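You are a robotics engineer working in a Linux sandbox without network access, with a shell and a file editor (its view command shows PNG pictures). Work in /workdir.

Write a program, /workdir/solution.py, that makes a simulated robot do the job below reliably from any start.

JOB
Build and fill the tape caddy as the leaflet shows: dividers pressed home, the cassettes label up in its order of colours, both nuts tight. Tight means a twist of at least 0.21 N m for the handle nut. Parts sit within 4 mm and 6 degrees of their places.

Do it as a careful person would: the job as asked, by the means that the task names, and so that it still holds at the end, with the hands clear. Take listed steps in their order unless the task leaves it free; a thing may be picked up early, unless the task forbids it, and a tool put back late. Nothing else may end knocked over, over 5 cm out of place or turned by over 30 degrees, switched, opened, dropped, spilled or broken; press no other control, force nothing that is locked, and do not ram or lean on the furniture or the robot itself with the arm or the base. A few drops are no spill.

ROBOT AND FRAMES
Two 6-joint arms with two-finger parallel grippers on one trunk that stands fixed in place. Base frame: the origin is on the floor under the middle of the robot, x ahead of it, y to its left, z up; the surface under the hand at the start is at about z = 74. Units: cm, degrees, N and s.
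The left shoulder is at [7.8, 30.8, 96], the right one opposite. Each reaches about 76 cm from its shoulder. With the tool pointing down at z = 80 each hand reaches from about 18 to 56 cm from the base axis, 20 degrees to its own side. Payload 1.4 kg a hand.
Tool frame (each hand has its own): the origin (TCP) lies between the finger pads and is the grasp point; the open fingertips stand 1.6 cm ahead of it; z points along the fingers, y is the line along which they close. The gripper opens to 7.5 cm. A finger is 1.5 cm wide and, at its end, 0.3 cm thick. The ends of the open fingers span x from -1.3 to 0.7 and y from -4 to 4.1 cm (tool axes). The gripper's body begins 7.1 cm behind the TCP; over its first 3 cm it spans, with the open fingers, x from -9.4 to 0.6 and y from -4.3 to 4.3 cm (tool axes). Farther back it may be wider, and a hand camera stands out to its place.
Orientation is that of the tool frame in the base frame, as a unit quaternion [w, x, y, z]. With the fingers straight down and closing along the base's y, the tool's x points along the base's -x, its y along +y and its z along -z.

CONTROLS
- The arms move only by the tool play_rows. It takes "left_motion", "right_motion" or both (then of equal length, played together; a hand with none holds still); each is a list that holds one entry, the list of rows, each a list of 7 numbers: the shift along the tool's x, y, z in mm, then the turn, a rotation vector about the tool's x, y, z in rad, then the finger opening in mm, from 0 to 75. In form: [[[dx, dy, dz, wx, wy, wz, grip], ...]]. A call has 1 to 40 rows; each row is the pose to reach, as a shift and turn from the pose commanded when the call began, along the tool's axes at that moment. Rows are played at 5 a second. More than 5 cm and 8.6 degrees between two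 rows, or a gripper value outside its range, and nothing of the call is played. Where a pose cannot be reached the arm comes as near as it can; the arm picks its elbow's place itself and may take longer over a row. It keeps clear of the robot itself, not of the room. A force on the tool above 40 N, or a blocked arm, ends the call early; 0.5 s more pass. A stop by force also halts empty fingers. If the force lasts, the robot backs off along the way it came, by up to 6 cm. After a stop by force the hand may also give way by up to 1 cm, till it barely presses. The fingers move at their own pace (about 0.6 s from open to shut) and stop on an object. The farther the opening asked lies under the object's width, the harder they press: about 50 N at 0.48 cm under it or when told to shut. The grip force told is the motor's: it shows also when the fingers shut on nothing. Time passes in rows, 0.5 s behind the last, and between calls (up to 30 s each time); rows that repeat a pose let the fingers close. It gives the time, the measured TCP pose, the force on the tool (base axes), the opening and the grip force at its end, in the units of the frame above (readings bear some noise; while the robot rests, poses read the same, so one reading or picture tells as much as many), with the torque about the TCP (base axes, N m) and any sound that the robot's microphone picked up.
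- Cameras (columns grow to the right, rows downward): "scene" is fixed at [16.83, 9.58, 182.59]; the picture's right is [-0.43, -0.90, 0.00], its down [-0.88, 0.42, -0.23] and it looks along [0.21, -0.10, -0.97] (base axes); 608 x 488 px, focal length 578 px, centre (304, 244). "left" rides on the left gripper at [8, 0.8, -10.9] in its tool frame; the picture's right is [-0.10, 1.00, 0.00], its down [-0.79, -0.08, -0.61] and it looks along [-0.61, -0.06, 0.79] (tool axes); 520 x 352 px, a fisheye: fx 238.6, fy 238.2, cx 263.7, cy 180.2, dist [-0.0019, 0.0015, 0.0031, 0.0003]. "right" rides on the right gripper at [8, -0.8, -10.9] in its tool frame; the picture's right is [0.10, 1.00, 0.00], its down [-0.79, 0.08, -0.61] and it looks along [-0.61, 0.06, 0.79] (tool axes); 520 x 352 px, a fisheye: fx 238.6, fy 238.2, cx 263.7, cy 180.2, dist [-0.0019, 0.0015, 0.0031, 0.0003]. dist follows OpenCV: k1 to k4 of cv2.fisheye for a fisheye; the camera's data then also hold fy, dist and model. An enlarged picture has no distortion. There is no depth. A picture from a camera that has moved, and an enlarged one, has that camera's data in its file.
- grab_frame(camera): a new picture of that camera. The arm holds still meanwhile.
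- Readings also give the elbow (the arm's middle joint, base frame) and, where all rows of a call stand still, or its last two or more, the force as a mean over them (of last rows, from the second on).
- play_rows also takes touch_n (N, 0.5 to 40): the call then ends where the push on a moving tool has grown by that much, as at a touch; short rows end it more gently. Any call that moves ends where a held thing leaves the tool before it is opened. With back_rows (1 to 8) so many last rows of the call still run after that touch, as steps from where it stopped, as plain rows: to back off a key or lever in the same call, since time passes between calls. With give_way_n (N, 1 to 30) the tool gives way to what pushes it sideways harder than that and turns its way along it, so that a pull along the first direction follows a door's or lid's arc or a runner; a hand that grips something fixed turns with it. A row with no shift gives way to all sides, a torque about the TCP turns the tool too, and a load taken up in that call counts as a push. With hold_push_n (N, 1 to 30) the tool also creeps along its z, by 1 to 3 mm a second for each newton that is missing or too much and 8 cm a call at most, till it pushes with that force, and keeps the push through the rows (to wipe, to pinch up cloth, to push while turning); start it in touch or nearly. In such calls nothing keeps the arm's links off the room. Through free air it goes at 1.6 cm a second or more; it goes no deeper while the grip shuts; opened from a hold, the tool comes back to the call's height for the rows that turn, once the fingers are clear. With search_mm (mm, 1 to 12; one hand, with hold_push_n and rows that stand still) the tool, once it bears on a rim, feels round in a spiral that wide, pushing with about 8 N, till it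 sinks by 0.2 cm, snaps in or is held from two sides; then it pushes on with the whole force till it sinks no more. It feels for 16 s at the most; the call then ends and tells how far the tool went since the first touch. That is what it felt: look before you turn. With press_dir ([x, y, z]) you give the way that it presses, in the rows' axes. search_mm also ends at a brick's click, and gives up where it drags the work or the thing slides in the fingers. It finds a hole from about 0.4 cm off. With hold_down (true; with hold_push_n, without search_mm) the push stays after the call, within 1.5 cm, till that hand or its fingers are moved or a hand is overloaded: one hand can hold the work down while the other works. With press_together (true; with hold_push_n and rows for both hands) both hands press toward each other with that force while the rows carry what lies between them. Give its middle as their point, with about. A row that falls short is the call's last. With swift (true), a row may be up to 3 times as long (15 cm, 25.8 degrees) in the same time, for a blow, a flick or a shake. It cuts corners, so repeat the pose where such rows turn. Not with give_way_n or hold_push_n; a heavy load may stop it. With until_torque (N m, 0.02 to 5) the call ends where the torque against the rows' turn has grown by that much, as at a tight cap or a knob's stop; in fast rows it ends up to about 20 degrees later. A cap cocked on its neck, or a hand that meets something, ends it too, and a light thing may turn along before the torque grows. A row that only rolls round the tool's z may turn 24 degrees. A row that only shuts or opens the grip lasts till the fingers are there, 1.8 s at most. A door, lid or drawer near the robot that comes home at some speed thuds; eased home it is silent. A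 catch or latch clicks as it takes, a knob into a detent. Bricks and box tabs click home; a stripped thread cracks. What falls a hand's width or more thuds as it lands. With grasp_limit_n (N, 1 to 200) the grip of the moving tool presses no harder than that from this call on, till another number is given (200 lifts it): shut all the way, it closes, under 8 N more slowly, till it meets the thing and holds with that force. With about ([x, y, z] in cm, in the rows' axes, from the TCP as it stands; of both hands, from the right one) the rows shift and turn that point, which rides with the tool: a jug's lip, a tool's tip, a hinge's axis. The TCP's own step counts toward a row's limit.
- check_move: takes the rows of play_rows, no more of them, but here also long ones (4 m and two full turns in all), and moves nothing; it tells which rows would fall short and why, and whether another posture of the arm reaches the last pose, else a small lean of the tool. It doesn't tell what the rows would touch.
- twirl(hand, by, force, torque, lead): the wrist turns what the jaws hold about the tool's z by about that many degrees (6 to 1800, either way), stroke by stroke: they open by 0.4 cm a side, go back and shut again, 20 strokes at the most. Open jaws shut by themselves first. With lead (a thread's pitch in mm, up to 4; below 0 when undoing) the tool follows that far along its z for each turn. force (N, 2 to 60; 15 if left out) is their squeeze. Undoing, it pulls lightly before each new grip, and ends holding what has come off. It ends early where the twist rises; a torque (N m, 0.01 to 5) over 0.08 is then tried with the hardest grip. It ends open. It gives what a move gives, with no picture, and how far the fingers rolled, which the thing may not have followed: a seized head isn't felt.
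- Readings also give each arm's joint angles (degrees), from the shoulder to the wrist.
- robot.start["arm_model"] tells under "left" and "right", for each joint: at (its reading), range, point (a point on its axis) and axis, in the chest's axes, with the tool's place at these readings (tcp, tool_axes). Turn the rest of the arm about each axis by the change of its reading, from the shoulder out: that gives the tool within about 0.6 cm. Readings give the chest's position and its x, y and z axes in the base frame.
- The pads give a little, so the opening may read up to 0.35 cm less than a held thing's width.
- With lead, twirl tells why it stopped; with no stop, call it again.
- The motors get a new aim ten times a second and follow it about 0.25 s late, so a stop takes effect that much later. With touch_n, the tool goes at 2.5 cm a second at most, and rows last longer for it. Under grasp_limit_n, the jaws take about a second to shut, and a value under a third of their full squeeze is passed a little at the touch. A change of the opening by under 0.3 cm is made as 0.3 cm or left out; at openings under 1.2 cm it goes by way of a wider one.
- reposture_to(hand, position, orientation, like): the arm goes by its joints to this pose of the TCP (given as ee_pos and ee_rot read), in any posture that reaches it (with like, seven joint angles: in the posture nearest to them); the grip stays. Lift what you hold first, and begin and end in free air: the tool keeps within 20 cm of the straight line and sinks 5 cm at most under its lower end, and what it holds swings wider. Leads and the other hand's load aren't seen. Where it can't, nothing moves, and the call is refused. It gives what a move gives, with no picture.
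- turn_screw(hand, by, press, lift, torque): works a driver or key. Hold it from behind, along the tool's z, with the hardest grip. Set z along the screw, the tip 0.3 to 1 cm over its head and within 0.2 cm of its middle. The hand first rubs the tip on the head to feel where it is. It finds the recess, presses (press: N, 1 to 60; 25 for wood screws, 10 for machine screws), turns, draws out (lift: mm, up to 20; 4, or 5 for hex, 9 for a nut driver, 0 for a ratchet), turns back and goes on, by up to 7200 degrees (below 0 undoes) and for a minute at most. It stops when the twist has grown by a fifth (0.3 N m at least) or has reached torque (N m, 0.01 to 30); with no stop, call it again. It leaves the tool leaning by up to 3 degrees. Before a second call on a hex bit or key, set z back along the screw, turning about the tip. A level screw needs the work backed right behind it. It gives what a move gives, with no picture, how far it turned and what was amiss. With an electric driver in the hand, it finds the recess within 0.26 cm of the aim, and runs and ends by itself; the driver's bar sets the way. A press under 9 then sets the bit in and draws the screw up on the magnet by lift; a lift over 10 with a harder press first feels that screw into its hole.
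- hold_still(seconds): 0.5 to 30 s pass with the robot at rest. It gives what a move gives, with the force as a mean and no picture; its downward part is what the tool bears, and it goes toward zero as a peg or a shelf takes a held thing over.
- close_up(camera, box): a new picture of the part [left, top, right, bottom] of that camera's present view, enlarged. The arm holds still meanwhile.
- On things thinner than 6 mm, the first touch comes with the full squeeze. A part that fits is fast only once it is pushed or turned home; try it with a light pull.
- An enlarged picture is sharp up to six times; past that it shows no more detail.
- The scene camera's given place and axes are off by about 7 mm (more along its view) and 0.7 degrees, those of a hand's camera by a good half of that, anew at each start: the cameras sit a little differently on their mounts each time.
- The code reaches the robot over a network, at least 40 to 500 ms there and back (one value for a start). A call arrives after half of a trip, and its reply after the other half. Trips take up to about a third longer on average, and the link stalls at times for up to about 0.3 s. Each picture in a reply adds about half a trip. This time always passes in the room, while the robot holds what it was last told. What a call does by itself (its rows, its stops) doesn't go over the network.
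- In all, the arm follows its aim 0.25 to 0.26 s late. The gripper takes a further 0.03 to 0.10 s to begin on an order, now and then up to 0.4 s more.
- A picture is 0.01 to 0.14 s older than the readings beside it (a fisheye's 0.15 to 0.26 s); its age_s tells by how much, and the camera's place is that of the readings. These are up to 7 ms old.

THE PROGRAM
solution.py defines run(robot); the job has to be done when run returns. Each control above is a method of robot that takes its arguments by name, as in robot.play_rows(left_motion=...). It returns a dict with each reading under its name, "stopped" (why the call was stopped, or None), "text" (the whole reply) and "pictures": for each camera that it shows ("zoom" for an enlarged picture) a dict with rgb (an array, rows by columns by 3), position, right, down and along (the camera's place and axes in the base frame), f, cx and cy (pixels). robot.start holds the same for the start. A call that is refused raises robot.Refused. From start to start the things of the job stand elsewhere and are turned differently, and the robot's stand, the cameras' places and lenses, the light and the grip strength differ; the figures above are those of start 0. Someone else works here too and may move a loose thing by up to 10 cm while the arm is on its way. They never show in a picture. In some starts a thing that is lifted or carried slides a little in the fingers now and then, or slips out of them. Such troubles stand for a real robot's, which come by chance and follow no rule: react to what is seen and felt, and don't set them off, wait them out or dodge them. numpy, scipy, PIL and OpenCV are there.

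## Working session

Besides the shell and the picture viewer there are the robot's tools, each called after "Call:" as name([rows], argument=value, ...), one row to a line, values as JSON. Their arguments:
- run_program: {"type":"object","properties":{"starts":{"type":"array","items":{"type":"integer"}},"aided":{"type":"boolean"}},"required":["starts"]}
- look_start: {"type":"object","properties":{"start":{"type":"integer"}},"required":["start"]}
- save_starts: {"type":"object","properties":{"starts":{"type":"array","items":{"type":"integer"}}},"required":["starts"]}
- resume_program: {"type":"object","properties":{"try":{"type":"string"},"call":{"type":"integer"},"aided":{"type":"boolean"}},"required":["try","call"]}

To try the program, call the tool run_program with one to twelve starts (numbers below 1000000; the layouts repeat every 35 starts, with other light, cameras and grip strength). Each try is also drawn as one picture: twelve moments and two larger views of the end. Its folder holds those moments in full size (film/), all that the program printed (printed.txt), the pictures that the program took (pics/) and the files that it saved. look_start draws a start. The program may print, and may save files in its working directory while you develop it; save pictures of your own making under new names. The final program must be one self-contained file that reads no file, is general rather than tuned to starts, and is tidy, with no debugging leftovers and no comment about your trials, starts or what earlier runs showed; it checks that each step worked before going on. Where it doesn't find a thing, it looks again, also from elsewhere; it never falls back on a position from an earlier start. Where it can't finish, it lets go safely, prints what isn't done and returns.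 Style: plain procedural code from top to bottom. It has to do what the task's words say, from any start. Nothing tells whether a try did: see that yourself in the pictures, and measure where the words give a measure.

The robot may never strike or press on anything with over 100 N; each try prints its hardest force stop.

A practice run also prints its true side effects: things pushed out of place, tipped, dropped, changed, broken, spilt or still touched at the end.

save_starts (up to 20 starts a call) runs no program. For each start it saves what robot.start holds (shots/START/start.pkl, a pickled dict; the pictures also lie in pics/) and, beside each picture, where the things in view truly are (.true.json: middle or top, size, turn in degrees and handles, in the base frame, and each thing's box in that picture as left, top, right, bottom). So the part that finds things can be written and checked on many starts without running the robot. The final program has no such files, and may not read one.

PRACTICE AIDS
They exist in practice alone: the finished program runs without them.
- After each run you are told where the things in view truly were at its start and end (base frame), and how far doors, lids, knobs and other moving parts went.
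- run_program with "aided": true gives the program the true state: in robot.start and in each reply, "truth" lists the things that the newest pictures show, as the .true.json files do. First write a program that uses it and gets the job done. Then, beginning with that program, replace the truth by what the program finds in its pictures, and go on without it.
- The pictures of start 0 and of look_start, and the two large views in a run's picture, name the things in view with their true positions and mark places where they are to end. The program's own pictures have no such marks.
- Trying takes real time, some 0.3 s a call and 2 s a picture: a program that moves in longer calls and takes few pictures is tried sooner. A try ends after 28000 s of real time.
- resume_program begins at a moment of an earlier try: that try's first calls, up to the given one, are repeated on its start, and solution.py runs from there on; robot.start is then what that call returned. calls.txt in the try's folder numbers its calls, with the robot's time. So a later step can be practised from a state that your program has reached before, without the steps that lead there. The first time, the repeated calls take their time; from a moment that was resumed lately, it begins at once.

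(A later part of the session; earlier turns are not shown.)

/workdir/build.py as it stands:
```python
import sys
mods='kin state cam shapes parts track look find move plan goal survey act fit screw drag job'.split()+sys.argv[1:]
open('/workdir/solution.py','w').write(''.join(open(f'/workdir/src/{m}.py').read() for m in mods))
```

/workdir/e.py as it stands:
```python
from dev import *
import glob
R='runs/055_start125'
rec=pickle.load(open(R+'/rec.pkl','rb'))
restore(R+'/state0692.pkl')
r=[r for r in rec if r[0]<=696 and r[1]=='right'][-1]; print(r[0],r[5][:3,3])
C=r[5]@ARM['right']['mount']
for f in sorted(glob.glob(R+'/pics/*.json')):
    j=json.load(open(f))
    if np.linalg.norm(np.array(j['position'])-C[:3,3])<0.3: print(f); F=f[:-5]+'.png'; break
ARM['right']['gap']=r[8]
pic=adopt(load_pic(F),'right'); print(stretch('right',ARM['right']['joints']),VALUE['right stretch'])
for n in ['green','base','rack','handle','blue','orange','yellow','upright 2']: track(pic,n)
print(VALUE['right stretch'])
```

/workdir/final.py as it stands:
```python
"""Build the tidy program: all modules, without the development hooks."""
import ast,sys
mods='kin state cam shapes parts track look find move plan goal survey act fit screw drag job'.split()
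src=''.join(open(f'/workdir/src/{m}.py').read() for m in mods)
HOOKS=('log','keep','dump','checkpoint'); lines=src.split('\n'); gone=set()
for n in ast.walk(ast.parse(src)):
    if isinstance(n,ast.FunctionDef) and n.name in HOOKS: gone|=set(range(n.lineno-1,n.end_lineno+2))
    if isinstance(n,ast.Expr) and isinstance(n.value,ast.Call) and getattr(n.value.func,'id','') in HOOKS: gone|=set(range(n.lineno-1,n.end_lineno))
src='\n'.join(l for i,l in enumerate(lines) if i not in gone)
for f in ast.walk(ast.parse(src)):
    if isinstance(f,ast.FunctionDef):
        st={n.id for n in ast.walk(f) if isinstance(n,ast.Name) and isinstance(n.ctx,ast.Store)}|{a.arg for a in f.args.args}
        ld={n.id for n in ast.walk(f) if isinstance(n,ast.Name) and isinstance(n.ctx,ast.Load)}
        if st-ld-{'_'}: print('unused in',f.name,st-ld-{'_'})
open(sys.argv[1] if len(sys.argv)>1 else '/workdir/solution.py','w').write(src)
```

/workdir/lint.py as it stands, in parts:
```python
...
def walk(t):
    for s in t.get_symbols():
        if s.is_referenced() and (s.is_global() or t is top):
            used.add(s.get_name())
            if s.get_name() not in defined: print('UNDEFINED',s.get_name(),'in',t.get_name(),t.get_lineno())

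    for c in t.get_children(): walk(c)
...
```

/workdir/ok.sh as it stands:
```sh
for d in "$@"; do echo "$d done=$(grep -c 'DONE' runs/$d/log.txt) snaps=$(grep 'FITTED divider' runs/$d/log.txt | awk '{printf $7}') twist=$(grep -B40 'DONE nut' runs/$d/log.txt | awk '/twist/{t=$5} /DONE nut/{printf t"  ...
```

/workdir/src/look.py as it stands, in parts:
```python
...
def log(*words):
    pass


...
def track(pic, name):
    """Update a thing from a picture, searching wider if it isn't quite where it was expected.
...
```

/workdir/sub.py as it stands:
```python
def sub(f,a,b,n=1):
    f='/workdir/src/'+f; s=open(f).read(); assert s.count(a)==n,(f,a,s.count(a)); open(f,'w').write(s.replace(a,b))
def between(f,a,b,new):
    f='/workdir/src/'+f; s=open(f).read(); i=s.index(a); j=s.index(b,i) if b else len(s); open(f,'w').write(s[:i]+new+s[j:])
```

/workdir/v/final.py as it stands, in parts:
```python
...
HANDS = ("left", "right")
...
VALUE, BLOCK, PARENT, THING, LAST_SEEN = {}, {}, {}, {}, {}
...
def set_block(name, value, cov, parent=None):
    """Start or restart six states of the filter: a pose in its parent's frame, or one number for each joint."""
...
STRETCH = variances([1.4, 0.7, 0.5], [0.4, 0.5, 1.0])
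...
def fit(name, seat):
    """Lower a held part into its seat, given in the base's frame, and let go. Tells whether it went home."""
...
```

```bash
cd /workdir && export OMP_NUM_THREADS=1 OPENBLAS_NUM_THREADS=1 && cat > e2.py <<'E'
from sub import *
between('look.py','''    beside_slot = PARENT''','''    log("track", pic["camera"], name,''','''    beside_slot = PARENT[name] == "rack" and fit is not near and np.linalg.norm(fit["change"][:2]) > 1.1
    if beside_slot and camera in HANDS and VALUE[camera + " stretch"].any():
        set_block(camera + " stretch", np.zeros(6), STRETCH)  # A slot has no such play; an outstretched arm does.
        return track(pic, name)
''')
E
python e2.py; sed -n '/^def track/,/^def look/p' src/look.py; python e.py; grep -n "stretch" src/{fit,act,screw,drag,plan,goal}.py
```

```text
def track(pic, name):
    """Update a thing from a picture, searching wider if it isn't quite where it was expected.
    Gives True if it was found, False if it is not there and None if the picture can't tell."""
    camera, good = pic["camera"], 0.68 if name in FIXTURES else 0.78
    fit = near = fit_thing(pic, name)
    if fit["count"] < 12:
        return False if vanished(pic, name) else None
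    for cm, degrees in ((0.4, 4), (1.3, 12)):
        strained = fit["surprise"] > 30 and fit["extra"] is None
        if (fit["share"] < good or strained) and PARENT[name] != "base":
            wider = fit_thing(pic, name, slack(name, cm, degrees))
            gain = (wider["share"] - 0.3) * wider["count"] - (fit["share"] - 0.3) * fit["count"]
            if credible(pic, name, wider) and gain > (-1 if strained else 5 + 0.1 * fit["count"]):
                fit = wider
    beside_slot = PARENT[name] == "rack" and fit is not near and np.linalg.norm(fit["change"][:2]) > 1.1
    if beside_slot and camera in HANDS and VALUE[camera + " stretch"].any():
        set_block(camera + " stretch", np.zeros(6), STRETCH)  # A slot has no such play; an outstretched arm does.
        return track(pic, name)
    log("track", pic["camera"], name, "share", fit["share"], fit["count"], "surprise", fit["surprise"],
        fit["change"] * [1, 1, 1, 57, 57, 57], "" if fit["extra"] is None else "WIDE")
    jumped = fit["extra"] is not None and fit["surprise"] > 150
    plain = fit["count"] > 27 and (camera in HANDS or THING[name].get("in sight"))
    if name in FIXTURES and (jumped or plain and fit["share"] < 0.55):
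        return False
    if fit["share"] < 0.5:
        return False if plain and fit["share"] < 0.4 or vanished(pic, name) else None
    if camera == "scene":
        THING[name]["in sight"] = not THING[name].get("screened")
    if name in FIXTURES and fit["surprise"] < 20 and near["surprise"] < 30 and near["share"] > 0.5:
        fit = near
    if fit["extra"] is not None:
        loosen(name, fit["extra"])
    believe(fit)
    return True


def look(camera, names, points=None, border=10, neighbours=False, ends=False):
694 [41.36 19.17 88.38]
runs/055_start125/pics/754_right.json
0.2634085533717009 [-2.926 -0.325  0.338  0.001  0.004  0.072]
track right green share 0.866 67 surprise 2.14 [ 0.14   0.216  0.209 -0.042 -0.95   0.402] 
track right base share 0.98 49 surprise 0.91 [-0.064  0.096 -0.     0.032  0.076 -0.115] 
track right rack share 0.902 51 surprise 4.94 [ 0.083 -0.034  0.024  0.046 -0.158 -0.162] 
track right handle share 0.88 25 surprise 1.76e+04 [-3.016 -3.073 -0.003 -0.119  0.033  8.396] WIDE
track right blue share 0.975 80 surprise 2.27 [-0.06  -0.006 -0.037 -0.097 -0.678  0.707] 
track right orange share 0.973 75 surprise 1.41 [-0.082 -0.004 -0.019 -0.023  0.163  0.524] 
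track right yellow share 0.952 62 surprise 1.94 [ 0.006  0.032  0.014 -0.064 -1.238  0.319] 
track right upright 2 share 0.809 47 surprise 1.36 [ 0.014 -0.037 -0.041  0.009  0.069  0.073] 
[ 0.911 -0.357 -0.266 -0.003  0.003  0.001]
src/fit.py:47:                loosen(camera + " stretch", STRETCH)
```

```bash
cd /workdir && export OMP_NUM_THREADS=1 OPENBLAS_NUM_THREADS=1 && python final.py v/final.py && python lint.py v/final.py; python build.py devrun devjob && mkdir -p old/src_ctx19b && cp src/*.py old/src_ctx19b/
```

```text
unused globals: []
long lines [] lines 3102
```

Call:
run_program(starts=[97,98,100])

```text
start 97: the program ran to its end; ended at 2658 s after 2096 calls; force stops 0; side effects: none; picture: runs/056_start97/film.png
truly, at the start (base frame, cm): caddy base middle [50.0, -6.0, 81.7], turned -90.0 degrees; caddy upright middle [33.7, -50.5, 79.2], turned 75.0 degrees; caddy upright middle [33.2, -26.6, 79.2], turned 57.0 degrees; caddy handle middle [38.6, -2.8, 74.8], turned -94.0 degrees; head cleaner bottle middle [58.6, -28.5, 77.7], turned -163.0 degrees; green cassette middle [40.3, 22.8, 78.0], turned -102.0 degrees; red cassette middle [42.3, 32.5, 78.0], turned -102.0 degrees; blue cassette middle [38.9, 16.3, 78.0], turned -102.0 degrees; yellow cassette middle [41.0, 26.0, 78.0], turned -102.0 degrees; purple cassette middle [43.0, 35.7, 78.0], turned -102.0 degrees; orange cassette middle [39.6, 19.6, 78.0], turned -102.0 degrees; black cassette middle [41.6, 29.3, 78.0], turned -102.0 degrees; tape divider middle [66.1, -9.0, 74.7], turned -13.0 degrees; tape divider middle [63.3, -41.1, 74.7], turned -23.0 degrees; tape divider middle [39.6, -37.8, 74.7], turned -55.0 degrees; tape divider middle [50.1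, -45.5, 74.7], turned -86.0 degrees
truly, at the end (base frame, cm): caddy base middle [49.9, -6.0, 81.7], turned -90.0 degrees; caddy upright middle [50.0, -15.7, 81.2], turned 91.0 degrees; caddy upright middle [49.9, 8.4, 81.2], turned 91.0 degrees; caddy handle middle [49.8, -3.5, 87.3], turned 90.0 degrees; head cleaner bottle middle [49.9, -19.6, 78.4], turned -146.0 degrees; green cassette middle [49.9, 6.5, 79.4], turned -89.0 degrees; red cassette middle [49.8, 3.2, 79.4], turned -89.0 degrees; blue cassette middle [50.0, -0.2, 79.4], turned -90.0 degrees; yellow cassette middle [50.0, -3.6, 79.4], turned -90.0 degrees; purple cassette middle [50.0, -7.0, 79.4], turned -89.0 degrees; orange cassette middle [50.0, -10.3, 79.4], turned -90.0 degrees; black cassette middle [49.9, -13.7, 79.4], turned -89.0 degrees; tape divider middle [49.9, -8.6, 77.9], turned -90.0 degrees; tape divider middle [49.9, -1.9, 77.9], turned 91.0 degrees; tape divider middle [49.9, -5.3, 77.9], turned 90.0 degrees; tape divider middle [50.0, -12.0, 77.9], turned 90.0 degrees

start 98: the program ran to its end; ended at 2600 s after 1727 calls; force stops 0; side effects: none; picture: runs/056_start98/film.png
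truly, at the start (base frame, cm): caddy base middle [49.8, -5.7, 81.7], turned -91.0 degrees; caddy upright middle [50.0, -41.0, 79.2], turned 159.0 degrees; caddy upright middle [34.4, -39.7, 79.2], turned -77.0 degrees; caddy handle middle [36.9, -9.7, 74.8], turned 77.0 degrees; head cleaner bottle middle [65.7, -14.8, 77.7], turned 71.0 degrees; green cassette middle [40.4, 23.2, 78.0], turned -81.0 degrees; red cassette middle [38.7, 33.0, 78.0], turned -81.0 degrees; blue cassette middle [41.4, 16.7, 78.0], turned -81.0 degrees; yellow cassette middle [39.8, 26.5, 78.0], turned -81.0 degrees; purple cassette middle [38.2, 36.3, 78.0], turned -81.0 degrees; orange cassette middle [40.9, 20.0, 78.0], turned -81.0 degrees; black cassette middle [39.3, 29.7, 78.0], turned -81.0 degrees; tape divider middle [60.6, -38.2, 74.7], turned 57.0 degrees; tape divider middle [42.4, -30.1, 74.7], turned 173.0 degrees; tape divider middle [32.9, -31.4, 74.7], turned 110.0 degrees; tape divider middle [42.5, -40.8, 74.7], turned 21.0 degrees
truly, at the end (base frame, cm): caddy base middle [49.7, -5.7, 81.7], turned -92.0 degrees; caddy upright middle [49.4, -15.3, 81.2], turned 88.0 degrees; caddy handle middle [49.7, -3.3, 87.3], turned -92.0 degrees; head cleaner bottle middle [49.2, -19.2, 78.4], turned 133.0 degrees; green cassette middle [50.0, 6.7, 79.4], turned -92.0 degrees; red cassette middle [49.9, 3.4, 79.4], turned -92.0 degrees; blue cassette middle [49.8, 0.0, 79.4], turned -92.0 degrees; yellow cassette middle [49.8, -3.3, 79.4], turned -92.0 degrees; purple cassette middle [49.7, -6.8, 79.4], turned -92.0 degrees; orange cassette middle [49.6, -10.0, 79.4], turned -92.0 degrees; black cassette middle [49.3, -13.3, 79.4], turned -92.0 degrees; tape divider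 middle [49.6, -8.3, 77.9], turned -92.0 degrees; tape divider middle [49.5, -11.7, 77.9], turned 88.0 degrees; handle nut middle [49.4, -15.3, 88.8], turned 151.0 degrees; tape holder middle [39.8, 26.5, 75.2], turned -80.0 degrees

start 100: the program ran to its end; ended at 3206 s after 1769 calls; force stops 0; side effects: none; picture: runs/056_start100/film.png
truly, at the start (base frame, cm): caddy base middle [50.0, 0.7, 81.7], turned -95.0 degrees; caddy upright middle [45.0, -26.1, 79.2], turned -44.0 degrees; caddy upright middle [67.6, -13.3, 79.2], turned -12.0 degrees; caddy handle middle [62.4, 4.5, 74.8], turned 91.0 degrees; head cleaner bottle middle [39.6, -35.6, 77.7], turned -66.0 degrees; green cassette middle [43.3, 37.2, 78.0], turned -97.0 degrees; red cassette middle [44.5, 47.1, 78.0], turned -97.0 degrees; blue cassette middle [42.6, 30.7, 78.0], turned -97.0 degrees; yellow cassette middle [43.7, 40.5, 78.0], turned -97.0 degrees; purple cassette middle [44.8, 50.3, 78.0], turned -97.0 degrees; orange cassette middle [43.0, 33.9, 78.0], turned -97.0 degrees; black cassette middle [44.1, 43.8, 78.0], turned -97.0 degrees; tape divider middle [36.2, 7.1, 74.7], turned 95.0 degrees; tape divider middle [35.6, -42.6, 74.7], turned 104.0 degrees; tape divider middle [53.0, -43.6, 74.7], turned 145.0 degrees; tape divider middle [31.8, -4.5, 74.7], turned 168.0 degrees
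truly, at the end (base frame, cm): caddy base middle [45.5, 0.6, 81.7], turned -94.0 degrees; caddy upright middle [44.9, -9.1, 81.2], turned -94.0 degrees; caddy upright middle [46.5, 15.0, 81.2], turned -94.0 degrees; caddy handle middle [45.7, 2.9, 87.3], turned 86.0 degrees; head cleaner bottle middle [44.6, -13.0, 78.4], turned -33.0 degrees; green cassette middle [46.3, 12.9, 79.4], turned -94.0 degrees; red cassette middle [46.1, 9.7, 79.4], turned -93.0 degrees; blue cassette middle [45.8, 6.3, 79.4], turned -93.0 degrees; yellow cassette middle [45.7, 3.0, 79.4], turned -93.0 degrees; purple cassette middle [45.5, -0.4, 79.4], turned -93.0 degrees; orange cassette middle [45.3, -3.7, 79.4], turned -93.0 degrees; black cassette middle [45.2, -7.2, 79.4], turned -93.0 degrees; tape divider middle [46.2, 11.3, 77.9], turned 86.0 degrees; tape divider middle [45.1, -5.4, 77.9], turned -93.0 degrees; tape divider middle [45.3, -2.0, 77.9], turned -93.0 degrees; tape divider middle [46.0, 8.0, 77.9], turned 86.0 degrees
```

```bash
cd /workdir && ./ok.sh $(ls runs | grep ^056) ; python final.py && python lint.py solution.py; wc -l solution.py; ls runs | sed 's/.*start//' | sort -n | uniq | tr '\n' ' '
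```

```text
056_start100 done=19 snaps=111111 twist=0.398 0.393  
056_start97 done=19 snaps=111111 twist=0.391 0.37  
056_start98 done=19 snaps=111111 twist=0.427 0.391  
unused globals: []
long lines [] lines 3102
3102 solution.py
0 1 2 3 4 5 6 7 8 9 10 11 12 13 14 15 16 17 20 21 22 23 24 25 26 27 28 29 30 31 32 33 34 35 36 37 38 39 40 41 42 43 44 45 46 47 48 49 50 51 52 53 54 55 56 57 58 59 60 62 63 64 65 66 67 68 69 70 71 72 73 74 75 76 77 78 79 80 81 82 83 84 85 86 87 88 89 90 91 92 93 94 95 96 97 98 99 100 104 105 106 107 108 109 110 111 112 113 114 115 116 117 118 119 120 121 122 123 124 125 140 141 142 143 144 177 1020 
```

```bash
cd /workdir && python -c "
import ast,sys
src=open('solution.py').read()
t=ast.parse(src)
print([n.names[0].name if isinstance(n,ast.Import) else n.module for n in ast.walk(t) if isinstance(n,(ast.Import,ast.ImportFrom))])
print([n.name for n in ast.walk(t) if isinstance(n,ast.ClassDef)])
"; grep -n -i -E "open\(|truth|pickle|debug|trial|earlier run|start [0-9]|print\(" solution.py | cut -c1-170; sed -n 1,40p solution.py; tail -90 solution.py
```

```text
['contextlib', 'functools', 'cv2', 'numpy', 'scipy.optimize', 'scipy.spatial', 'scipy.spatial.transform']
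[]
1256:    """Improve a guess by trial, on its level or else lying anyhow, on dowels or in a slot too.
3100:        print("Stopped early:", trouble)
3102:    print("Not done: " + ", ".join(undone) if undone else "The caddy is built and filled.")
"""Builds and fills the tape caddy.

One Kalman filter holds the arms' calibration and the pose of every part. Pictures are matched against
solid models of the parts, a planner finds grasps and regrasps, and each step is checked and retried.
Units: cm, radians unless named otherwise, N.
"""
from contextlib import suppress
from functools import lru_cache

import cv2
import numpy as np
from scipy.optimize import linear_sum_assignment
from scipy.spatial import ConvexHull
from scipy.spatial.transform import Rotation

HANDS = ("left", "right")
TABLE = 74.0
DEG = np.pi / 180
AHEAD, UP = np.array([1.0, 0.0, 0.0]), np.array([0.0, 0.0, 1.0])
ARM = {}
RANDOM = np.random.default_rng(0)


# ---------------------------------------------------------------- poses and arm kinematics

def rot(v):
    return cv2.Rodrigues(np.asarray(v, float).reshape(3, 1))[0]


def rotvec(R):
    return Rotation.from_matrix(R).as_rotvec()


def unit(v):
    return v / (np.linalg.norm(v, axis=-1, keepdims=True) + 1e-12)


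def pose(R, p):
    R, p = np.asarray(R, float), np.asarray(p, float)
    T = np.zeros(np.broadcast_shapes(R.shape[:-2], p.shape[:-1]) + (4, 4))
            steps = plan_fitting(name, x, whim=0.25 * setbacks)
            if not steps:
                if not (set_aside(name) if holding(name) else insist and clear_way(name, x)):
                    return False
                setbacks += 1
                continue
            seat = inv(where("base")) @ steps[-1][4]
            if not holding(name) and not pick(name, *steps[0][:4]):
                setbacks += 1
                continue
            if len(steps) > 1:
                setbacks += 0.3 if put(name, steps[0][4]) else 1
                continue
            if not fit(name, seat):
                setbacks, misfits = setbacks + 1, misfits + (not ROOM["moved"])
                if misfits == 2 and holding(name) and set_aside(name):
                    THING[name].pop("oriented", None)
                misfits %= 2
                continue
        if name not in NUTS or tighten(name, 0.1 * setbacks):
            return True
        setbacks += 1
    return False


def do_step(names, seats):
    """Fit like parts to their seats, each to one that is near it. Gives the names of those left over."""
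    tries, seats = {name: [] for name in names}, list(seats)

    def trouble(name, x):
        miss = np.sum((relative("base", name)[0][:2, 3] - [x, 0]) ** 2) if name in THING else 1e4
        return 1e6 * miss if name in riders("base") else miss + 1e4 * tries[name].count(x)

    while tries:
        names = list(tries)
        cost = np.array([[trouble(name, x) for x in seats] for name in names])
        failures, _, name, x = min((len(tries[names[i]]), cost[i, k], names[i], seats[k])
                                   for i, k in zip(*linear_sum_assignment(cost)))
        if failures == 4:
            break
        if install(name, x, failures > 0):
            del tries[name]
            seats.remove(x)
        else:
            tries[name].append(x)
            if holding(name) and not set_aside(name) and holding(name):
                lay_down(PARENT[name])
            elif name in LAST_SEEN and name in loose_parts():
                forget(name)  # After a fall it may lie otherwise than it seemed to.
    return list(tries)


def steps_for(order):
    """The leaflet's steps: the parts, their seats along the base and the height that the caddy then has."""
    return [(DIVIDERS, SEATS_AT["divider"], PLATE + 3.8), (UPRIGHTS, RODS, PLATE + 10.5),
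            *[([colour], [x], PLATE + 10.5) for colour, x in zip(order, SEATS_AT["cassette"])],
            (["handle"], [MIDDLE], PLATE + 12.1), (NUTS, RODS, ROD_TOP), (["bottle"], [RECESS], ROD_TOP)]


def clear_hands():
    """Put down whatever is still in a hand and take both arms out of the way."""
    for hand in HANDS:
        with suppress(LINK["robot"].Refused, LookupError):
            if holding(ARM[hand]["held"]):
                set_aside(ARM[hand]["held"])
        with suppress(LINK["robot"].Refused):
            lay_down(hand)
    for hand in HANDS * 2:
        with suppress(LINK["robot"].Refused):
            park(hand)


def run(robot):
    LINK["robot"] = robot
    start_filter(robot.start)
    undone = DIVIDERS + UPRIGHTS + list(COLOURS) + ["handle"] + NUTS + ["bottle"]
    try:
        order = survey()
        for names, seats, height in steps_for(order) if order else []:
            if "handle" in undone:
                draw_base()
            make_room([name for name in undone if name not in names or name in DIVIDERS], height)
            left = do_step(names, seats)
            undone = [name for name in undone if name in left or name not in names]
            if left:
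                break
    except (robot.Refused, LookupError) as trouble:
        print("Stopped early:", trouble)
    clear_hands()
    print("Not done: " + ", ".join(undone) if undone else "The caddy is built and filled.")
```

Call:
run_program(starts=[300,303,306,309,312,315,318,321,324,327])

```text
start 300: the program ran to its end; ended at 4249 s after 2102 calls; force stops 0; side effects: none; picture: runs/057_start300/film.png
truly, at the start (base frame, cm): caddy base middle [60.6, -2.9, 81.7], turned 81.0 degrees; caddy upright middle [49.1, -39.9, 79.2], turned -157.0 degrees; caddy upright middle [54.4, -50.5, 79.2], turned 83.0 degrees; caddy handle middle [42.6, -3.8, 74.8], turned -106.0 degrees; head cleaner bottle middle [74.8, -23.5, 77.7], turned -143.0 degrees; green cassette middle [42.2, 22.3, 78.0], turned -91.0 degrees; red cassette middle [42.4, 32.2, 78.0], turned -91.0 degrees; blue cassette middle [42.1, 15.7, 78.0], turned -91.0 degrees; yellow cassette middle [42.3, 25.6, 78.0], turned -91.0 degrees; purple cassette middle [42.5, 35.5, 78.0], turned -91.0 degrees; orange cassette middle [42.2, 19.0, 78.0], turned -91.0 degrees; black cassette middle [42.4, 28.9, 78.0], turned -91.0 degrees; tape divider middle [45.1, -27.7, 74.7], turned 120.0 degrees; tape divider middle [42.0, -57.6, 74.7], turned -11.0 degrees; tape divider middle [38.3, -35.9, 74.7], turned -87.0 degrees; tape divider middle [59.3, -40.6, 74.7], turned 3.0 degrees
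truly, at the end (base frame, cm): caddy base middle [54.1, -2.3, 81.7], turned 85.0 degrees; caddy upright middle [54.9, 7.3, 81.2], turned -94.0 degrees; caddy upright middle [52.8, -16.7, 81.2], turned 85.0 degrees; caddy handle middle [53.9, -4.8, 87.3], turned -94.0 degrees; head cleaner bottle middle [55.2, 11.3, 78.4], turned -119.0 degrees; green cassette middle [53.0, -14.7, 79.4], turned -94.0 degrees; red cassette middle [53.5, -11.4, 79.4], turned -94.0 degrees; blue cassette middle [53.7, -8.1, 79.4], turned -95.0 degrees; yellow cassette middle [53.9, -4.8, 79.4], turned -95.0 degrees; purple cassette middle [54.2, -1.4, 79.4], turned -95.0 degrees; orange cassette middle [54.5, 2.1, 79.4], turned -94.0 degrees; black cassette middle [54.8, 5.4, 79.4], turned -95.0 degrees; handle nut middle [54.9, 7.3, 88.8], turned -146.0 degrees; handle nut middle [52.9, -16.7, 88.8], turned 115.0 degrees; tape holder middle [42.2, 25.6, 75.2], turned -91.0 degrees
The caddy is built and filled.

start 303: the program ran to its end; ended at 3447 s after 2047 calls; force stops 0; side effects: none; picture: runs/057_start303/film.png
truly, at the start (base frame, cm): caddy base middle [55.0, 4.0, 81.7], turned -90.0 degrees; caddy upright middle [38.2, -24.8, 79.2], turned 29.0 degrees; caddy upright middle [47.8, -42.5, 79.2], turned 139.0 degrees; caddy handle middle [42.7, 7.9, 74.8], turned -99.0 degrees; head cleaner bottle middle [66.5, -25.8, 77.7], turned 45.0 degrees; green cassette middle [46.3, 32.6, 78.0], turned -92.0 degrees; red cassette middle [46.6, 42.5, 78.0], turned -92.0 degrees; blue cassette middle [46.1, 26.0, 78.0], turned -92.0 degrees; yellow cassette middle [46.4, 35.9, 78.0], turned -92.0 degrees; purple cassette middle [46.8, 45.8,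 78.0], turned -92.0 degrees; orange cassette middle [46.2, 29.3, 78.0], turned -92.0 degrees; black cassette middle [46.5, 39.2, 78.0], turned -92.0 degrees; tape divider middle [40.6, -17.6, 74.7], turned 109.0 degrees; tape divider middle [66.1, -12.6, 74.7], turned -4.0 degrees; tape divider middle [58.3, -18.7, 74.7], turned 44.0 degrees; tape divider middle [56.3, -40.0, 74.7], turned 60.0 degrees
truly, at the end (base frame, cm): caddy base middle [55.0, 4.0, 81.7], turned -90.0 degrees; caddy upright middle [55.2, 18.4, 81.2], turned 90.0 degrees; caddy upright middle [55.0, -5.6, 81.2], turned 90.0 degrees; caddy handle middle [55.1, 6.4, 87.3], turned -90.0 degrees; head cleaner bottle middle [54.8, -9.7, 78.4], turned 94.0 degrees; green cassette middle [55.2, 16.4, 79.4], turned -90.0 degrees; red cassette middle [55.0, 13.0, 79.4], turned -90.0 degrees; blue cassette middle [55.0, 9.8, 79.4], turned -91.0 degrees; yellow cassette middle [55.1, 6.4, 79.4], turned -90.0 degrees; purple cassette middle [55.0, 3.0, 79.4], turned -90.0 degrees; orange cassette middle [55.0, -0.2, 79.4], turned -90.0 degrees; black cassette middle [54.9, -3.6, 79.4], turned -90.0 degrees; tape divider middle [55.0, -2.0, 77.9], turned -91.0 degrees; handle nut middle [54.9, -5.6, 88.8], turned 97.0 degrees; handle nut middle [55.1, 18.4, 88.8], turned -1.0 degrees; tape holder middle [46.4, 35.9, 75.2], turned -92.0 degrees
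The caddy is built and filled.

start 306: the program ran to its end; ended at 2719 s after 1638 calls; force stops 0; side effects: none; picture: runs/057_start306/film.png
truly, at the start (base frame, cm): caddy base middle [50.0, -6.0, 81.7], turned -90.0 degrees; caddy upright middle [47.5, -56.9, 79.2], turned -95.0 degrees; caddy upright middle [68.2, -40.6, 79.2], turned -35.0 degrees; caddy handle middle [37.8, -6.1, 74.8], turned -89.0 degrees; head cleaner bottle middle [33.4, -29.6, 77.7], turned -133.0 degrees; green cassette middle [41.6, 23.6, 78.0], turned -97.0 degrees; red cassette middle [42.7, 33.4, 78.0], turned -97.0 degrees; blue cassette middle [40.8, 17.1, 78.0], turned -97.0 degrees; yellow cassette middle [41.9, 26.9, 78.0], turned -97.0 degrees; purple cassette middle [43.1, 36.7, 78.0], turned -97.0 degrees; orange cassette middle [41.2, 20.3, 78.0], turned -97.0 degrees; black cassette middle [42.3, 30.2, 78.0], turned -97.0 degrees; tape divider middle [60.6, -0.6, 74.7], turned -51.0 degrees; tape divider middle [35.3, -43.2, 74.7], turned -117.0 degrees; tape divider middle [48.3, -38.6, 74.7], turned -60.0 degrees; tape divider middle [41.1, -28.8, 74.7], turned -159.0 degrees
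truly, at the end (base frame, cm): caddy base middle [49.9, -6.0, 81.7], turned -90.0 degrees; caddy upright middle [49.8, -15.7, 81.2], turned -90.0 degrees; caddy upright middle [50.0, 8.4, 81.2], turned -90.0 degrees; caddy handle middle [50.0, -3.7, 87.3], turned 90.0 degrees; head cleaner bottle middle [49.7, -19.6, 78.4], turned 175.0 degrees; green cassette middle [50.0, 6.3, 79.4], turned -91.0 degrees; red cassette middle [49.9, 3.0, 79.4], turned -90.0 degrees; blue cassette middle [50.0, -0.3, 79.4], turned -90.0 degrees; yellow cassette middle [50.0, -3.6, 79.4], turned -90.0 degrees; purple cassette middle [49.9, -7.1, 79.4], turned -90.0 degrees; orange cassette middle [49.8, -10.4, 79.4], turned -90.0 degrees; black cassette middle [50.0, -13.8, 79.4], turned -90.0 degrees; tape divider middle [49.9, 4.7, 77.9], turned -91.0 degrees; tape divider middle [49.9, -8.7, 77.9], turned -90.0 degrees; tape divider middle [49.9, -5.3, 77.9], turned 89.0 degrees; tape divider middle [49.9, -2.0, 77.9], turned -90.0 degrees
The caddy is built and filled.

start 309: the program ran to its end; ended at 3226 s after 1749 calls; force stops 0; side effects: none; picture: runs/057_start309/film.png
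truly, at the start (base frame, cm): caddy base middle [52.0, -6.4, 81.7], turned -82.0 degrees; caddy upright middle [38.0, -52.5, 79.2], turned -48.0 degrees; caddy upright middle [53.4, -54.6, 79.2], turned -7.0 degrees; caddy handle middle [39.7, -2.4, 74.8], turned 91.0 degrees; head cleaner bottle middle [33.3, -20.8, 77.7], turned -26.0 degrees; green cassette middle [39.2, 22.4, 78.0], turned -100.0 degrees; red cassette middle [41.0, 32.1, 78.0], turned -100.0 degrees; blue cassette middle [38.1, 15.9, 78.0], turned -100.0 degrees; yellow cassette middle [39.8, 25.6, 78.0], turned -100.0 degrees; purple cassette middle [41.6, 35.4, 78.0], turned -100.0 degrees; orange cassette middle [38.7, 19.2, 78.0], turned -100.0 degrees; black cassette middle [40.4, 28.9, 78.0], turned -100.0 degrees; tape divider middle [67.2, -39.7, 74.7], turned 27.0 degrees; tape divider middle [44.7, -30.7, 74.7], turned -85.0 degrees; tape divider middle [39.0, -43.2, 74.7], turned 155.0 degrees; tape divider middle [51.3, -41.7, 74.7], turned -41.0 degrees
truly, at the end (base frame, cm): caddy base middle [51.6, -6.5, 81.7], turned -83.0 degrees; caddy upright middle [49.9, 7.9, 81.2], turned -83.0 degrees; caddy upright middle [52.8, -16.0, 81.2], turned 97.0 degrees; caddy handle middle [51.3, -4.1, 87.3], turned -83.0 degrees; head cleaner bottle middle [53.2, -20.0, 78.4], turned 172.0 degrees; green cassette middle [50.2, 5.8, 79.4], turned -83.0 degrees; red cassette middle [50.6, 2.6, 79.4], turned -83.0 degrees; blue cassette middle [51.0, -0.8, 79.4], turned -83.0 degrees; yellow cassette middle [51.3, -4.2, 79.4], turned -83.0 degrees; purple cassette middle [51.8, -7.5, 79.4], turned -83.0 degrees; orange cassette middle [52.1, -10.8, 79.4], turned -83.0 degrees; black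 cassette middle [52.7, -14.1, 79.4], turned -83.0 degrees; tape divider middle [52.3, -12.4, 77.9], turned -82.0 degrees; tape divider middle [50.7, 0.9, 77.9], turned 97.0 degrees; tape divider middle [51.5, -5.7, 77.9], turned -83.0 degrees; tape divider middle [51.9, -9.1, 77.9], turned 98.0 degrees
The caddy is built and filled.

start 312: the program ran to its end; ended at 2582 s after 1821 calls; force stops 0; side effects: none; picture: runs/057_start312/film.png
truly, at the start (base frame, cm): caddy base middle [46.3, 7.1, 81.7], turned -93.0 degrees; caddy upright middle [53.5, -18.1, 79.2], turned 98.0 degrees; caddy upright middle [53.0, -46.8, 79.2], turned -117.0 degrees; caddy handle middle [34.2, 1.2, 74.8], turned 97.0 degrees; head cleaner bottle middle [58.4, -31.5, 77.7], turned -102.0 degrees; green cassette middle [41.1, 36.7, 78.0], turned -74.0 degrees; red cassette middle [38.4, 46.2, 78.0], turned -74.0 degrees; blue cassette middle [42.9, 30.4, 78.0], turned -74.0 degrees; yellow cassette middle [40.2, 39.9, 78.0], turned -74.0 degrees; purple cassette middle [37.4, 49.4, 78.0], turned -74.0 degrees; orange cassette middle [42.0, 33.5, 78.0], turned -74.0 degrees; black cassette middle [39.3, 43.1, 78.0], turned -74.0 degrees; tape divider middle [65.0, -31.6, 74.7], turned 27.0 degrees; tape divider middle [50.0, -39.7, 74.7], turned -127.0 degrees; tape divider middle [63.7, -6.0, 74.7], turned 44.0 degrees; tape divider middle [66.3, -16.2, 74.7], turned 134.0 degrees
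truly, at the end (base frame, cm): caddy base middle [46.6, 7.0, 81.7], turned -94.0 degrees; caddy upright middle [47.7, 21.4, 81.2], turned 86.0 degrees; caddy upright middle [45.8, -2.6, 81.2], turned -94.0 degrees; caddy handle middle [46.7, 9.5, 87.3], turned 86.0 degrees; head cleaner bottle middle [45.5, -6.7, 78.4], turned -67.0 degrees; green cassette middle [47.6, 19.4, 79.4], turned -94.0 degrees; red cassette middle [47.1, 16.1, 79.4], turned -94.0 degrees; blue cassette middle [47.0, 12.8, 79.4], turned -94.0 degrees; yellow cassette middle [46.7, 9.5, 79.4], turned -95.0 degrees; purple cassette middle [46.4, 6.1, 79.4], turned -94.0 degrees; orange cassette middle [46.2, 2.7, 79.4], turned -94.0 degrees; black cassette middle [46.0, -0.6, 79.4], turned -94.0 degrees; tape divider middle [46.9, 11.1, 77.9], turned -94.0 degrees; tape divider middle [46.6, 7.8, 77.9], turned 86.0 degrees; tape divider middle [47.1, 14.4, 77.9], turned -94.0 degrees; tape divider middle [47.3, 17.8, 77.9], turned -94.0 degrees
The caddy is built and filled.

start 315: the program ran to its end; ended at 2451 s after 1781 calls; force stops 0; side effects: none; picture: runs/057_start315/film.png
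truly, at the start (base frame, cm): caddy base middle [45.0, -1.0, 81.7], turned -90.0 degrees; caddy upright middle [44.5, -25.1, 79.2], turned -116.0 degrees; caddy upright middle [44.5, -33.1, 79.2], turned -112.0 degrees; caddy handle middle [32.9, -5.9, 74.8], turned 80.0 degrees; head cleaner bottle middle [31.7, -24.2, 77.7], turned -170.0 degrees; green cassette middle [36.6, 28.6, 78.0], turned -83.0 degrees; red cassette middle [35.3, 38.4, 78.0], turned -83.0 degrees; blue cassette middle [37.4, 22.0, 78.0], turned -83.0 degrees; yellow cassette middle [36.1, 31.8, 78.0], turned -83.0 degrees; purple cassette middle [34.9, 41.6, 78.0], turned -83.0 degrees; orange cassette middle [37.0, 25.3, 78.0], turned -83.0 degrees; black cassette middle [35.7, 35.1, 78.0], turned -83.0 degrees; tape divider middle [38.0, -24.4, 74.7], turned 0.0 degrees; tape divider middle [54.5, -38.0, 74.7], turned 166.0 degrees; tape divider middle [31.2, -31.5, 74.7], turned -102.0 degrees; tape divider middle [57.1, 4.8, 74.7], turned 44.0 degrees
truly, at the end (base frame, cm): caddy base middle [45.1, -1.0, 81.7], turned -90.0 degrees; caddy upright middle [45.2, 13.4, 81.2], turned -90.0 degrees; caddy upright middle [45.0, -10.7, 81.2], turned -90.0 degrees; caddy handle middle [45.1, 1.4, 87.3], turned 90.0 degrees; head cleaner bottle middle [44.9, -14.6, 78.4], turned 27.0 degrees; green cassette middle [45.2, 11.4, 79.4], turned -90.0 degrees; red cassette middle [45.0, 8.2, 79.4], turned -90.0 degrees; blue cassette middle [45.1, 4.8, 79.4], turned -90.0 degrees; yellow cassette middle [45.0, 1.4, 79.4], turned -90.0 degrees; purple cassette middle [45.1, -2.1, 79.4], turned -90.0 degrees; orange cassette middle [45.0, -5.4, 79.4], turned -90.0 degrees; black cassette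 middle [45.0, -8.7, 79.4], turned -90.0 degrees; tape divider middle [45.1, 3.1, 77.9], turned -91.0 degrees; tape divider middle [45.1, -3.6, 77.9], turned -90.0 degrees; tape divider middle [45.1, -0.3, 77.9], turned -90.0 degrees; tape divider middle [45.1, 9.8, 77.9], turned -90.0 degrees
The caddy is built and filled.

start 318: the program ran to its end; ended at 2459 s after 1727 calls; force stops 0; side effects: none; picture: runs/057_start318/film.png
truly, at the start (base frame, cm): caddy base middle [50.0, -1.0, 81.7], turned -90.0 degrees; caddy upright middle [40.1, -27.3, 79.2], turned 140.0 degrees; caddy upright middle [43.6, -52.3, 79.2], turned -58.0 degrees; caddy handle middle [35.1, 0.1, 74.8], turned 71.0 degrees; head cleaner bottle middle [46.2, -30.3, 77.7], turned 162.0 degrees; green cassette middle [40.5, 28.1, 78.0], turned -113.0 degrees; red cassette middle [44.4, 37.2, 78.0], turned -113.0 degrees; blue cassette middle [37.9, 22.1, 78.0], turned -113.0 degrees; yellow cassette middle [41.8, 31.2, 78.0], turned -113.0 degrees; purple cassette middle [45.7, 40.3, 78.0], turned -113.0 degrees; orange cassette middle [39.2, 25.1, 78.0], turned -113.0 degrees; black cassette middle [43.1, 34.2, 78.0], turned -113.0 degrees; tape divider middle [35.8, -19.0, 74.7], turned 74.0 degrees; tape divider middle [56.4, -27.3, 74.7], turned -132.0 degrees; tape divider middle [44.1, -38.0, 74.7], turned -79.0 degrees; tape divider middle [65.1, -25.4, 74.7], turned -16.0 degrees
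truly, at the end (base frame, cm): caddy base middle [50.1, -1.0, 81.7], turned -90.0 degrees; caddy upright middle [50.1, 13.4, 81.2], turned 90.0 degrees; caddy upright middle [50.1, -10.6, 81.2], turned -90.0 degrees; caddy handle middle [50.1, 1.3, 87.3], turned -90.0 degrees; head cleaner bottle middle [50.0, -14.6, 78.4], turned -15.0 degrees; green cassette middle [50.2, 11.4, 79.4], turned -90.0 degrees; red cassette middle [49.9, 8.1, 79.4], turned -90.0 degrees; blue cassette middle [50.0, 4.8, 79.4], turned -90.0 degrees; yellow cassette middle [50.0, 1.5, 79.4], turned -90.0 degrees; purple cassette middle [50.1, -1.9, 79.4], turned -90.0 degrees; orange cassette middle [50.0, -5.3, 79.4], turned -90.0 degrees; black cassette middle [50.0, -8.7, 79.4], turned -90.0 degrees; tape divider middle [50.1, -0.3, 77.9], turned 91.0 degrees; tape divider middle [50.0, -3.6, 77.9], turned 90.0 degrees; tape divider middle [50.0, -7.0, 77.9], turned 90.0 degrees; handle nut middle [50.0, -10.6, 88.8], turned -76.0 degrees
The caddy is built and filled.

start 321: the program ran to its end; ended at 2240 s after 1672 calls; force stops 0; side effects: none; picture: runs/057_start321/film.png
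truly, at the start (base frame, cm): caddy base middle [48.4, -1.7, 81.7], turned -89.0 degrees; caddy upright middle [55.7, -25.3, 79.2], turned 61.0 degrees; caddy upright middle [63.8, -28.1, 79.2], turned -27.0 degrees; caddy handle middle [36.8, -9.1, 74.8], turned -98.0 degrees; head cleaner bottle middle [45.6, -29.4, 77.7], turned 74.0 degrees; green cassette middle [38.5, 31.7, 78.0], turned -86.0 degrees; red cassette middle [37.7, 41.5, 78.0], turned -86.0 degrees; blue cassette middle [39.0, 25.1, 78.0], turned -86.0 degrees; yellow cassette middle [38.2, 35.0, 78.0], turned -86.0 degrees; purple cassette middle [37.5, 44.8, 78.0], turned -86.0 degrees; orange cassette middle [38.7, 28.4, 78.0], turned -86.0 degrees; black cassette middle [38.0, 38.2, 78.0], turned -86.0 degrees; tape divider middle [42.6, -37.1, 74.7], turned 64.0 degrees; tape divider middle [64.2, -13.4, 74.7], turned -164.0 degrees; tape divider middle [58.7, -38.8, 74.7], turned -91.0 degrees; tape divider middle [42.2, -48.1, 74.7], turned 94.0 degrees
truly, at the end (base frame, cm): caddy base middle [48.4, -1.8, 81.7], turned -90.0 degrees; caddy upright middle [48.3, 12.7, 81.2], turned 91.0 degrees; caddy upright middle [48.5, -11.4, 81.2], turned -89.0 degrees; caddy handle middle [48.4, 0.7, 87.3], turned -90.0 degrees; head cleaner bottle middle [48.4, -15.4, 78.4], turned 97.0 degrees; green cassette middle [48.4, 10.6, 79.4], turned -89.0 degrees; red cassette middle [48.3, 7.4, 79.4], turned -89.0 degrees; blue cassette middle [48.4, 4.0, 79.4], turned -89.0 degrees; yellow cassette middle [48.4, 0.7, 79.4], turned -89.0 degrees; purple cassette middle [48.4, -2.7, 79.4], turned -89.0 degrees; orange cassette middle [48.4, -6.2, 79.4], turned -89.0 degrees; black cassette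 middle [48.4, -9.4, 79.4], turned -89.0 degrees; tape divider middle [48.4, -4.4, 77.9], turned 90.0 degrees; tape divider middle [48.4, -7.7, 77.9], turned 91.0 degrees; handle nut middle [48.4, -11.4, 88.8], turned -166.0 degrees; handle nut middle [48.2, 12.7, 88.8], turned -115.0 degrees
The caddy is built and filled.

start 324: the program ran to its end; ended at 2702 s after 1694 calls; force stops 0; side effects: none; picture: runs/057_start324/film.png
truly, at the start (base frame, cm): caddy base middle [46.5, -0.1, 81.7], turned -91.0 degrees; caddy upright middle [30.5, -48.9, 79.2], turned -82.0 degrees; caddy upright middle [49.2, -22.8, 79.2], turned -122.0 degrees; caddy handle middle [30.7, -0.1, 74.8], turned -103.0 degrees; head cleaner bottle middle [26.7, -20.4, 77.7], turned -81.0 degrees; green cassette middle [41.0, 28.5, 78.0], turned -105.0 degrees; red cassette middle [43.6, 38.0, 78.0], turned -105.0 degrees; blue cassette middle [39.3, 22.1, 78.0], turned -105.0 degrees; yellow cassette middle [41.9, 31.6, 78.0], turned -105.0 degrees; purple cassette middle [44.5, 41.2, 78.0], turned -105.0 degrees; orange cassette middle [40.1, 25.3, 78.0], turned -105.0 degrees; black cassette middle [42.7, 34.8, 78.0], turned -105.0 degrees; tape divider middle [34.4, -24.3, 74.7], turned -97.0 degrees; tape divider middle [31.6, -32.1, 74.7], turned -67.0 degrees; tape divider middle [41.5, -28.1, 74.7], turned 7.0 degrees; tape divider middle [61.3, -20.2, 74.7], turned 112.0 degrees
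truly, at the end (base frame, cm): caddy base middle [46.5, -0.1, 81.7], turned -91.0 degrees; caddy upright middle [46.2, -9.8, 81.2], turned -91.0 degrees; caddy upright middle [46.8, 14.2, 81.2], turned -91.0 degrees; caddy handle middle [46.6, 2.4, 87.3], turned -91.0 degrees; head cleaner bottle middle [46.1, -13.8, 78.4], turned -87.0 degrees; green cassette middle [46.7, 12.3, 79.4], turned -91.0 degrees; red cassette middle [46.5, 9.0, 79.4], turned -91.0 degrees; blue cassette middle [46.5, 5.7, 79.4], turned -91.0 degrees; yellow cassette middle [46.5, 2.3, 79.4], turned -91.0 degrees; purple cassette middle [46.4, -1.1, 79.4], turned -91.0 degrees; orange cassette middle [46.3, -4.4, 79.4], turned -91.0 degrees; black cassette middle [46.3, -7.9, 79.4], turned -91.0 degrees; tape divider middle [46.4, -2.8, 77.9], turned -91.0 degrees; tape divider middle [46.5, 0.6, 77.9], turned 88.0 degrees; tape divider middle [46.3, -6.1, 77.9], turned 89.0 degrees; handle nut middle [46.8, 14.3, 88.8], turned -179.0 degrees
The caddy is built and filled.

start 327: the program ran to its end; ended at 238 s after 112 calls; force stops 0; side effects: none; picture: runs/057_start327/film.png
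truly, at the start (base frame, cm): caddy base middle [52.2, 7.9, 81.7], turned -88.0 degrees; caddy upright middle [56.0, -13.9, 79.2], turned 19.0 degrees; caddy upright middle [60.6, -40.6, 79.2], turned 163.0 degrees; caddy handle middle [37.5, 10.4, 74.8], turned 101.0 degrees; head cleaner bottle middle [48.5, -21.6, 77.7], turned 38.0 degrees; green cassette middle [40.5, 36.5, 78.0], turned -87.0 degrees; red cassette middle [40.0, 46.4, 78.0], turned -87.0 degrees; blue cassette middle [40.9, 29.9, 78.0], turned -87.0 degrees; yellow cassette middle [40.3, 39.8, 78.0], turned -87.0 degrees; purple cassette middle [39.8, 49.7, 78.0], turned -87.0 degrees; orange cassette middle [40.7, 33.2, 78.0], turned -87.0 degrees; black cassette middle [40.1, 43.1, 78.0], turned -87.0 degrees; tape divider middle [45.4, -28.1, 74.7], turned 81.0 degrees; tape divider middle [38.9, -36.3, 74.7], turned 57.0 degrees; tape divider middle [38.6, -19.0, 74.7], turned 91.0 degrees; tape divider middle [67.5, -24.2, 74.7], turned 10.0 degrees
truly, at the end (base frame, cm): caddy base middle [52.2, 7.9, 81.7], turned -88.0 degrees; caddy upright middle [56.0, -13.9, 79.2], turned 19.0 degrees; caddy handle middle [37.5, 10.4, 74.8], turned 101.0 degrees; head cleaner bottle middle [48.5, -21.6, 77.7], turned 38.0 degrees; green cassette middle [40.5, 36.5, 78.0], turned -87.0 degrees; red cassette middle [40.0, 46.4, 78.0], turned -87.0 degrees; blue cassette middle [40.9, 29.9, 78.0], turned -87.0 degrees; yellow cassette middle [40.3, 39.8, 78.0], turned -87.0 degrees; purple cassette middle [39.8, 49.7, 78.0], turned -87.0 degrees; orange cassette middle [40.7, 33.2, 78.0], turned -87.0 degrees; black cassette middle [40.1, 43.1, 78.0], turned -87.0 degrees; tape divider middle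 [45.4, -28.1, 74.7], turned 81.0 degrees; tape divider middle [38.9, -36.3, 74.7], turned 57.0 degrees; tape divider middle [38.6, -19.0, 74.7], turned 91.0 degrees; tape divider middle [64.8, -11.0, 74.7], turned -36.0 degrees; tape divider middle [67.5, -24.2, 74.7], turned 10.0 degrees
Not done: divider 1, divider 2, divider 3, divider 4, divider 5, divider 6, upright 1, upright 2, green, red, blue, yellow, purple, orange, black, handle, nut 1, nut 2, bottle
```

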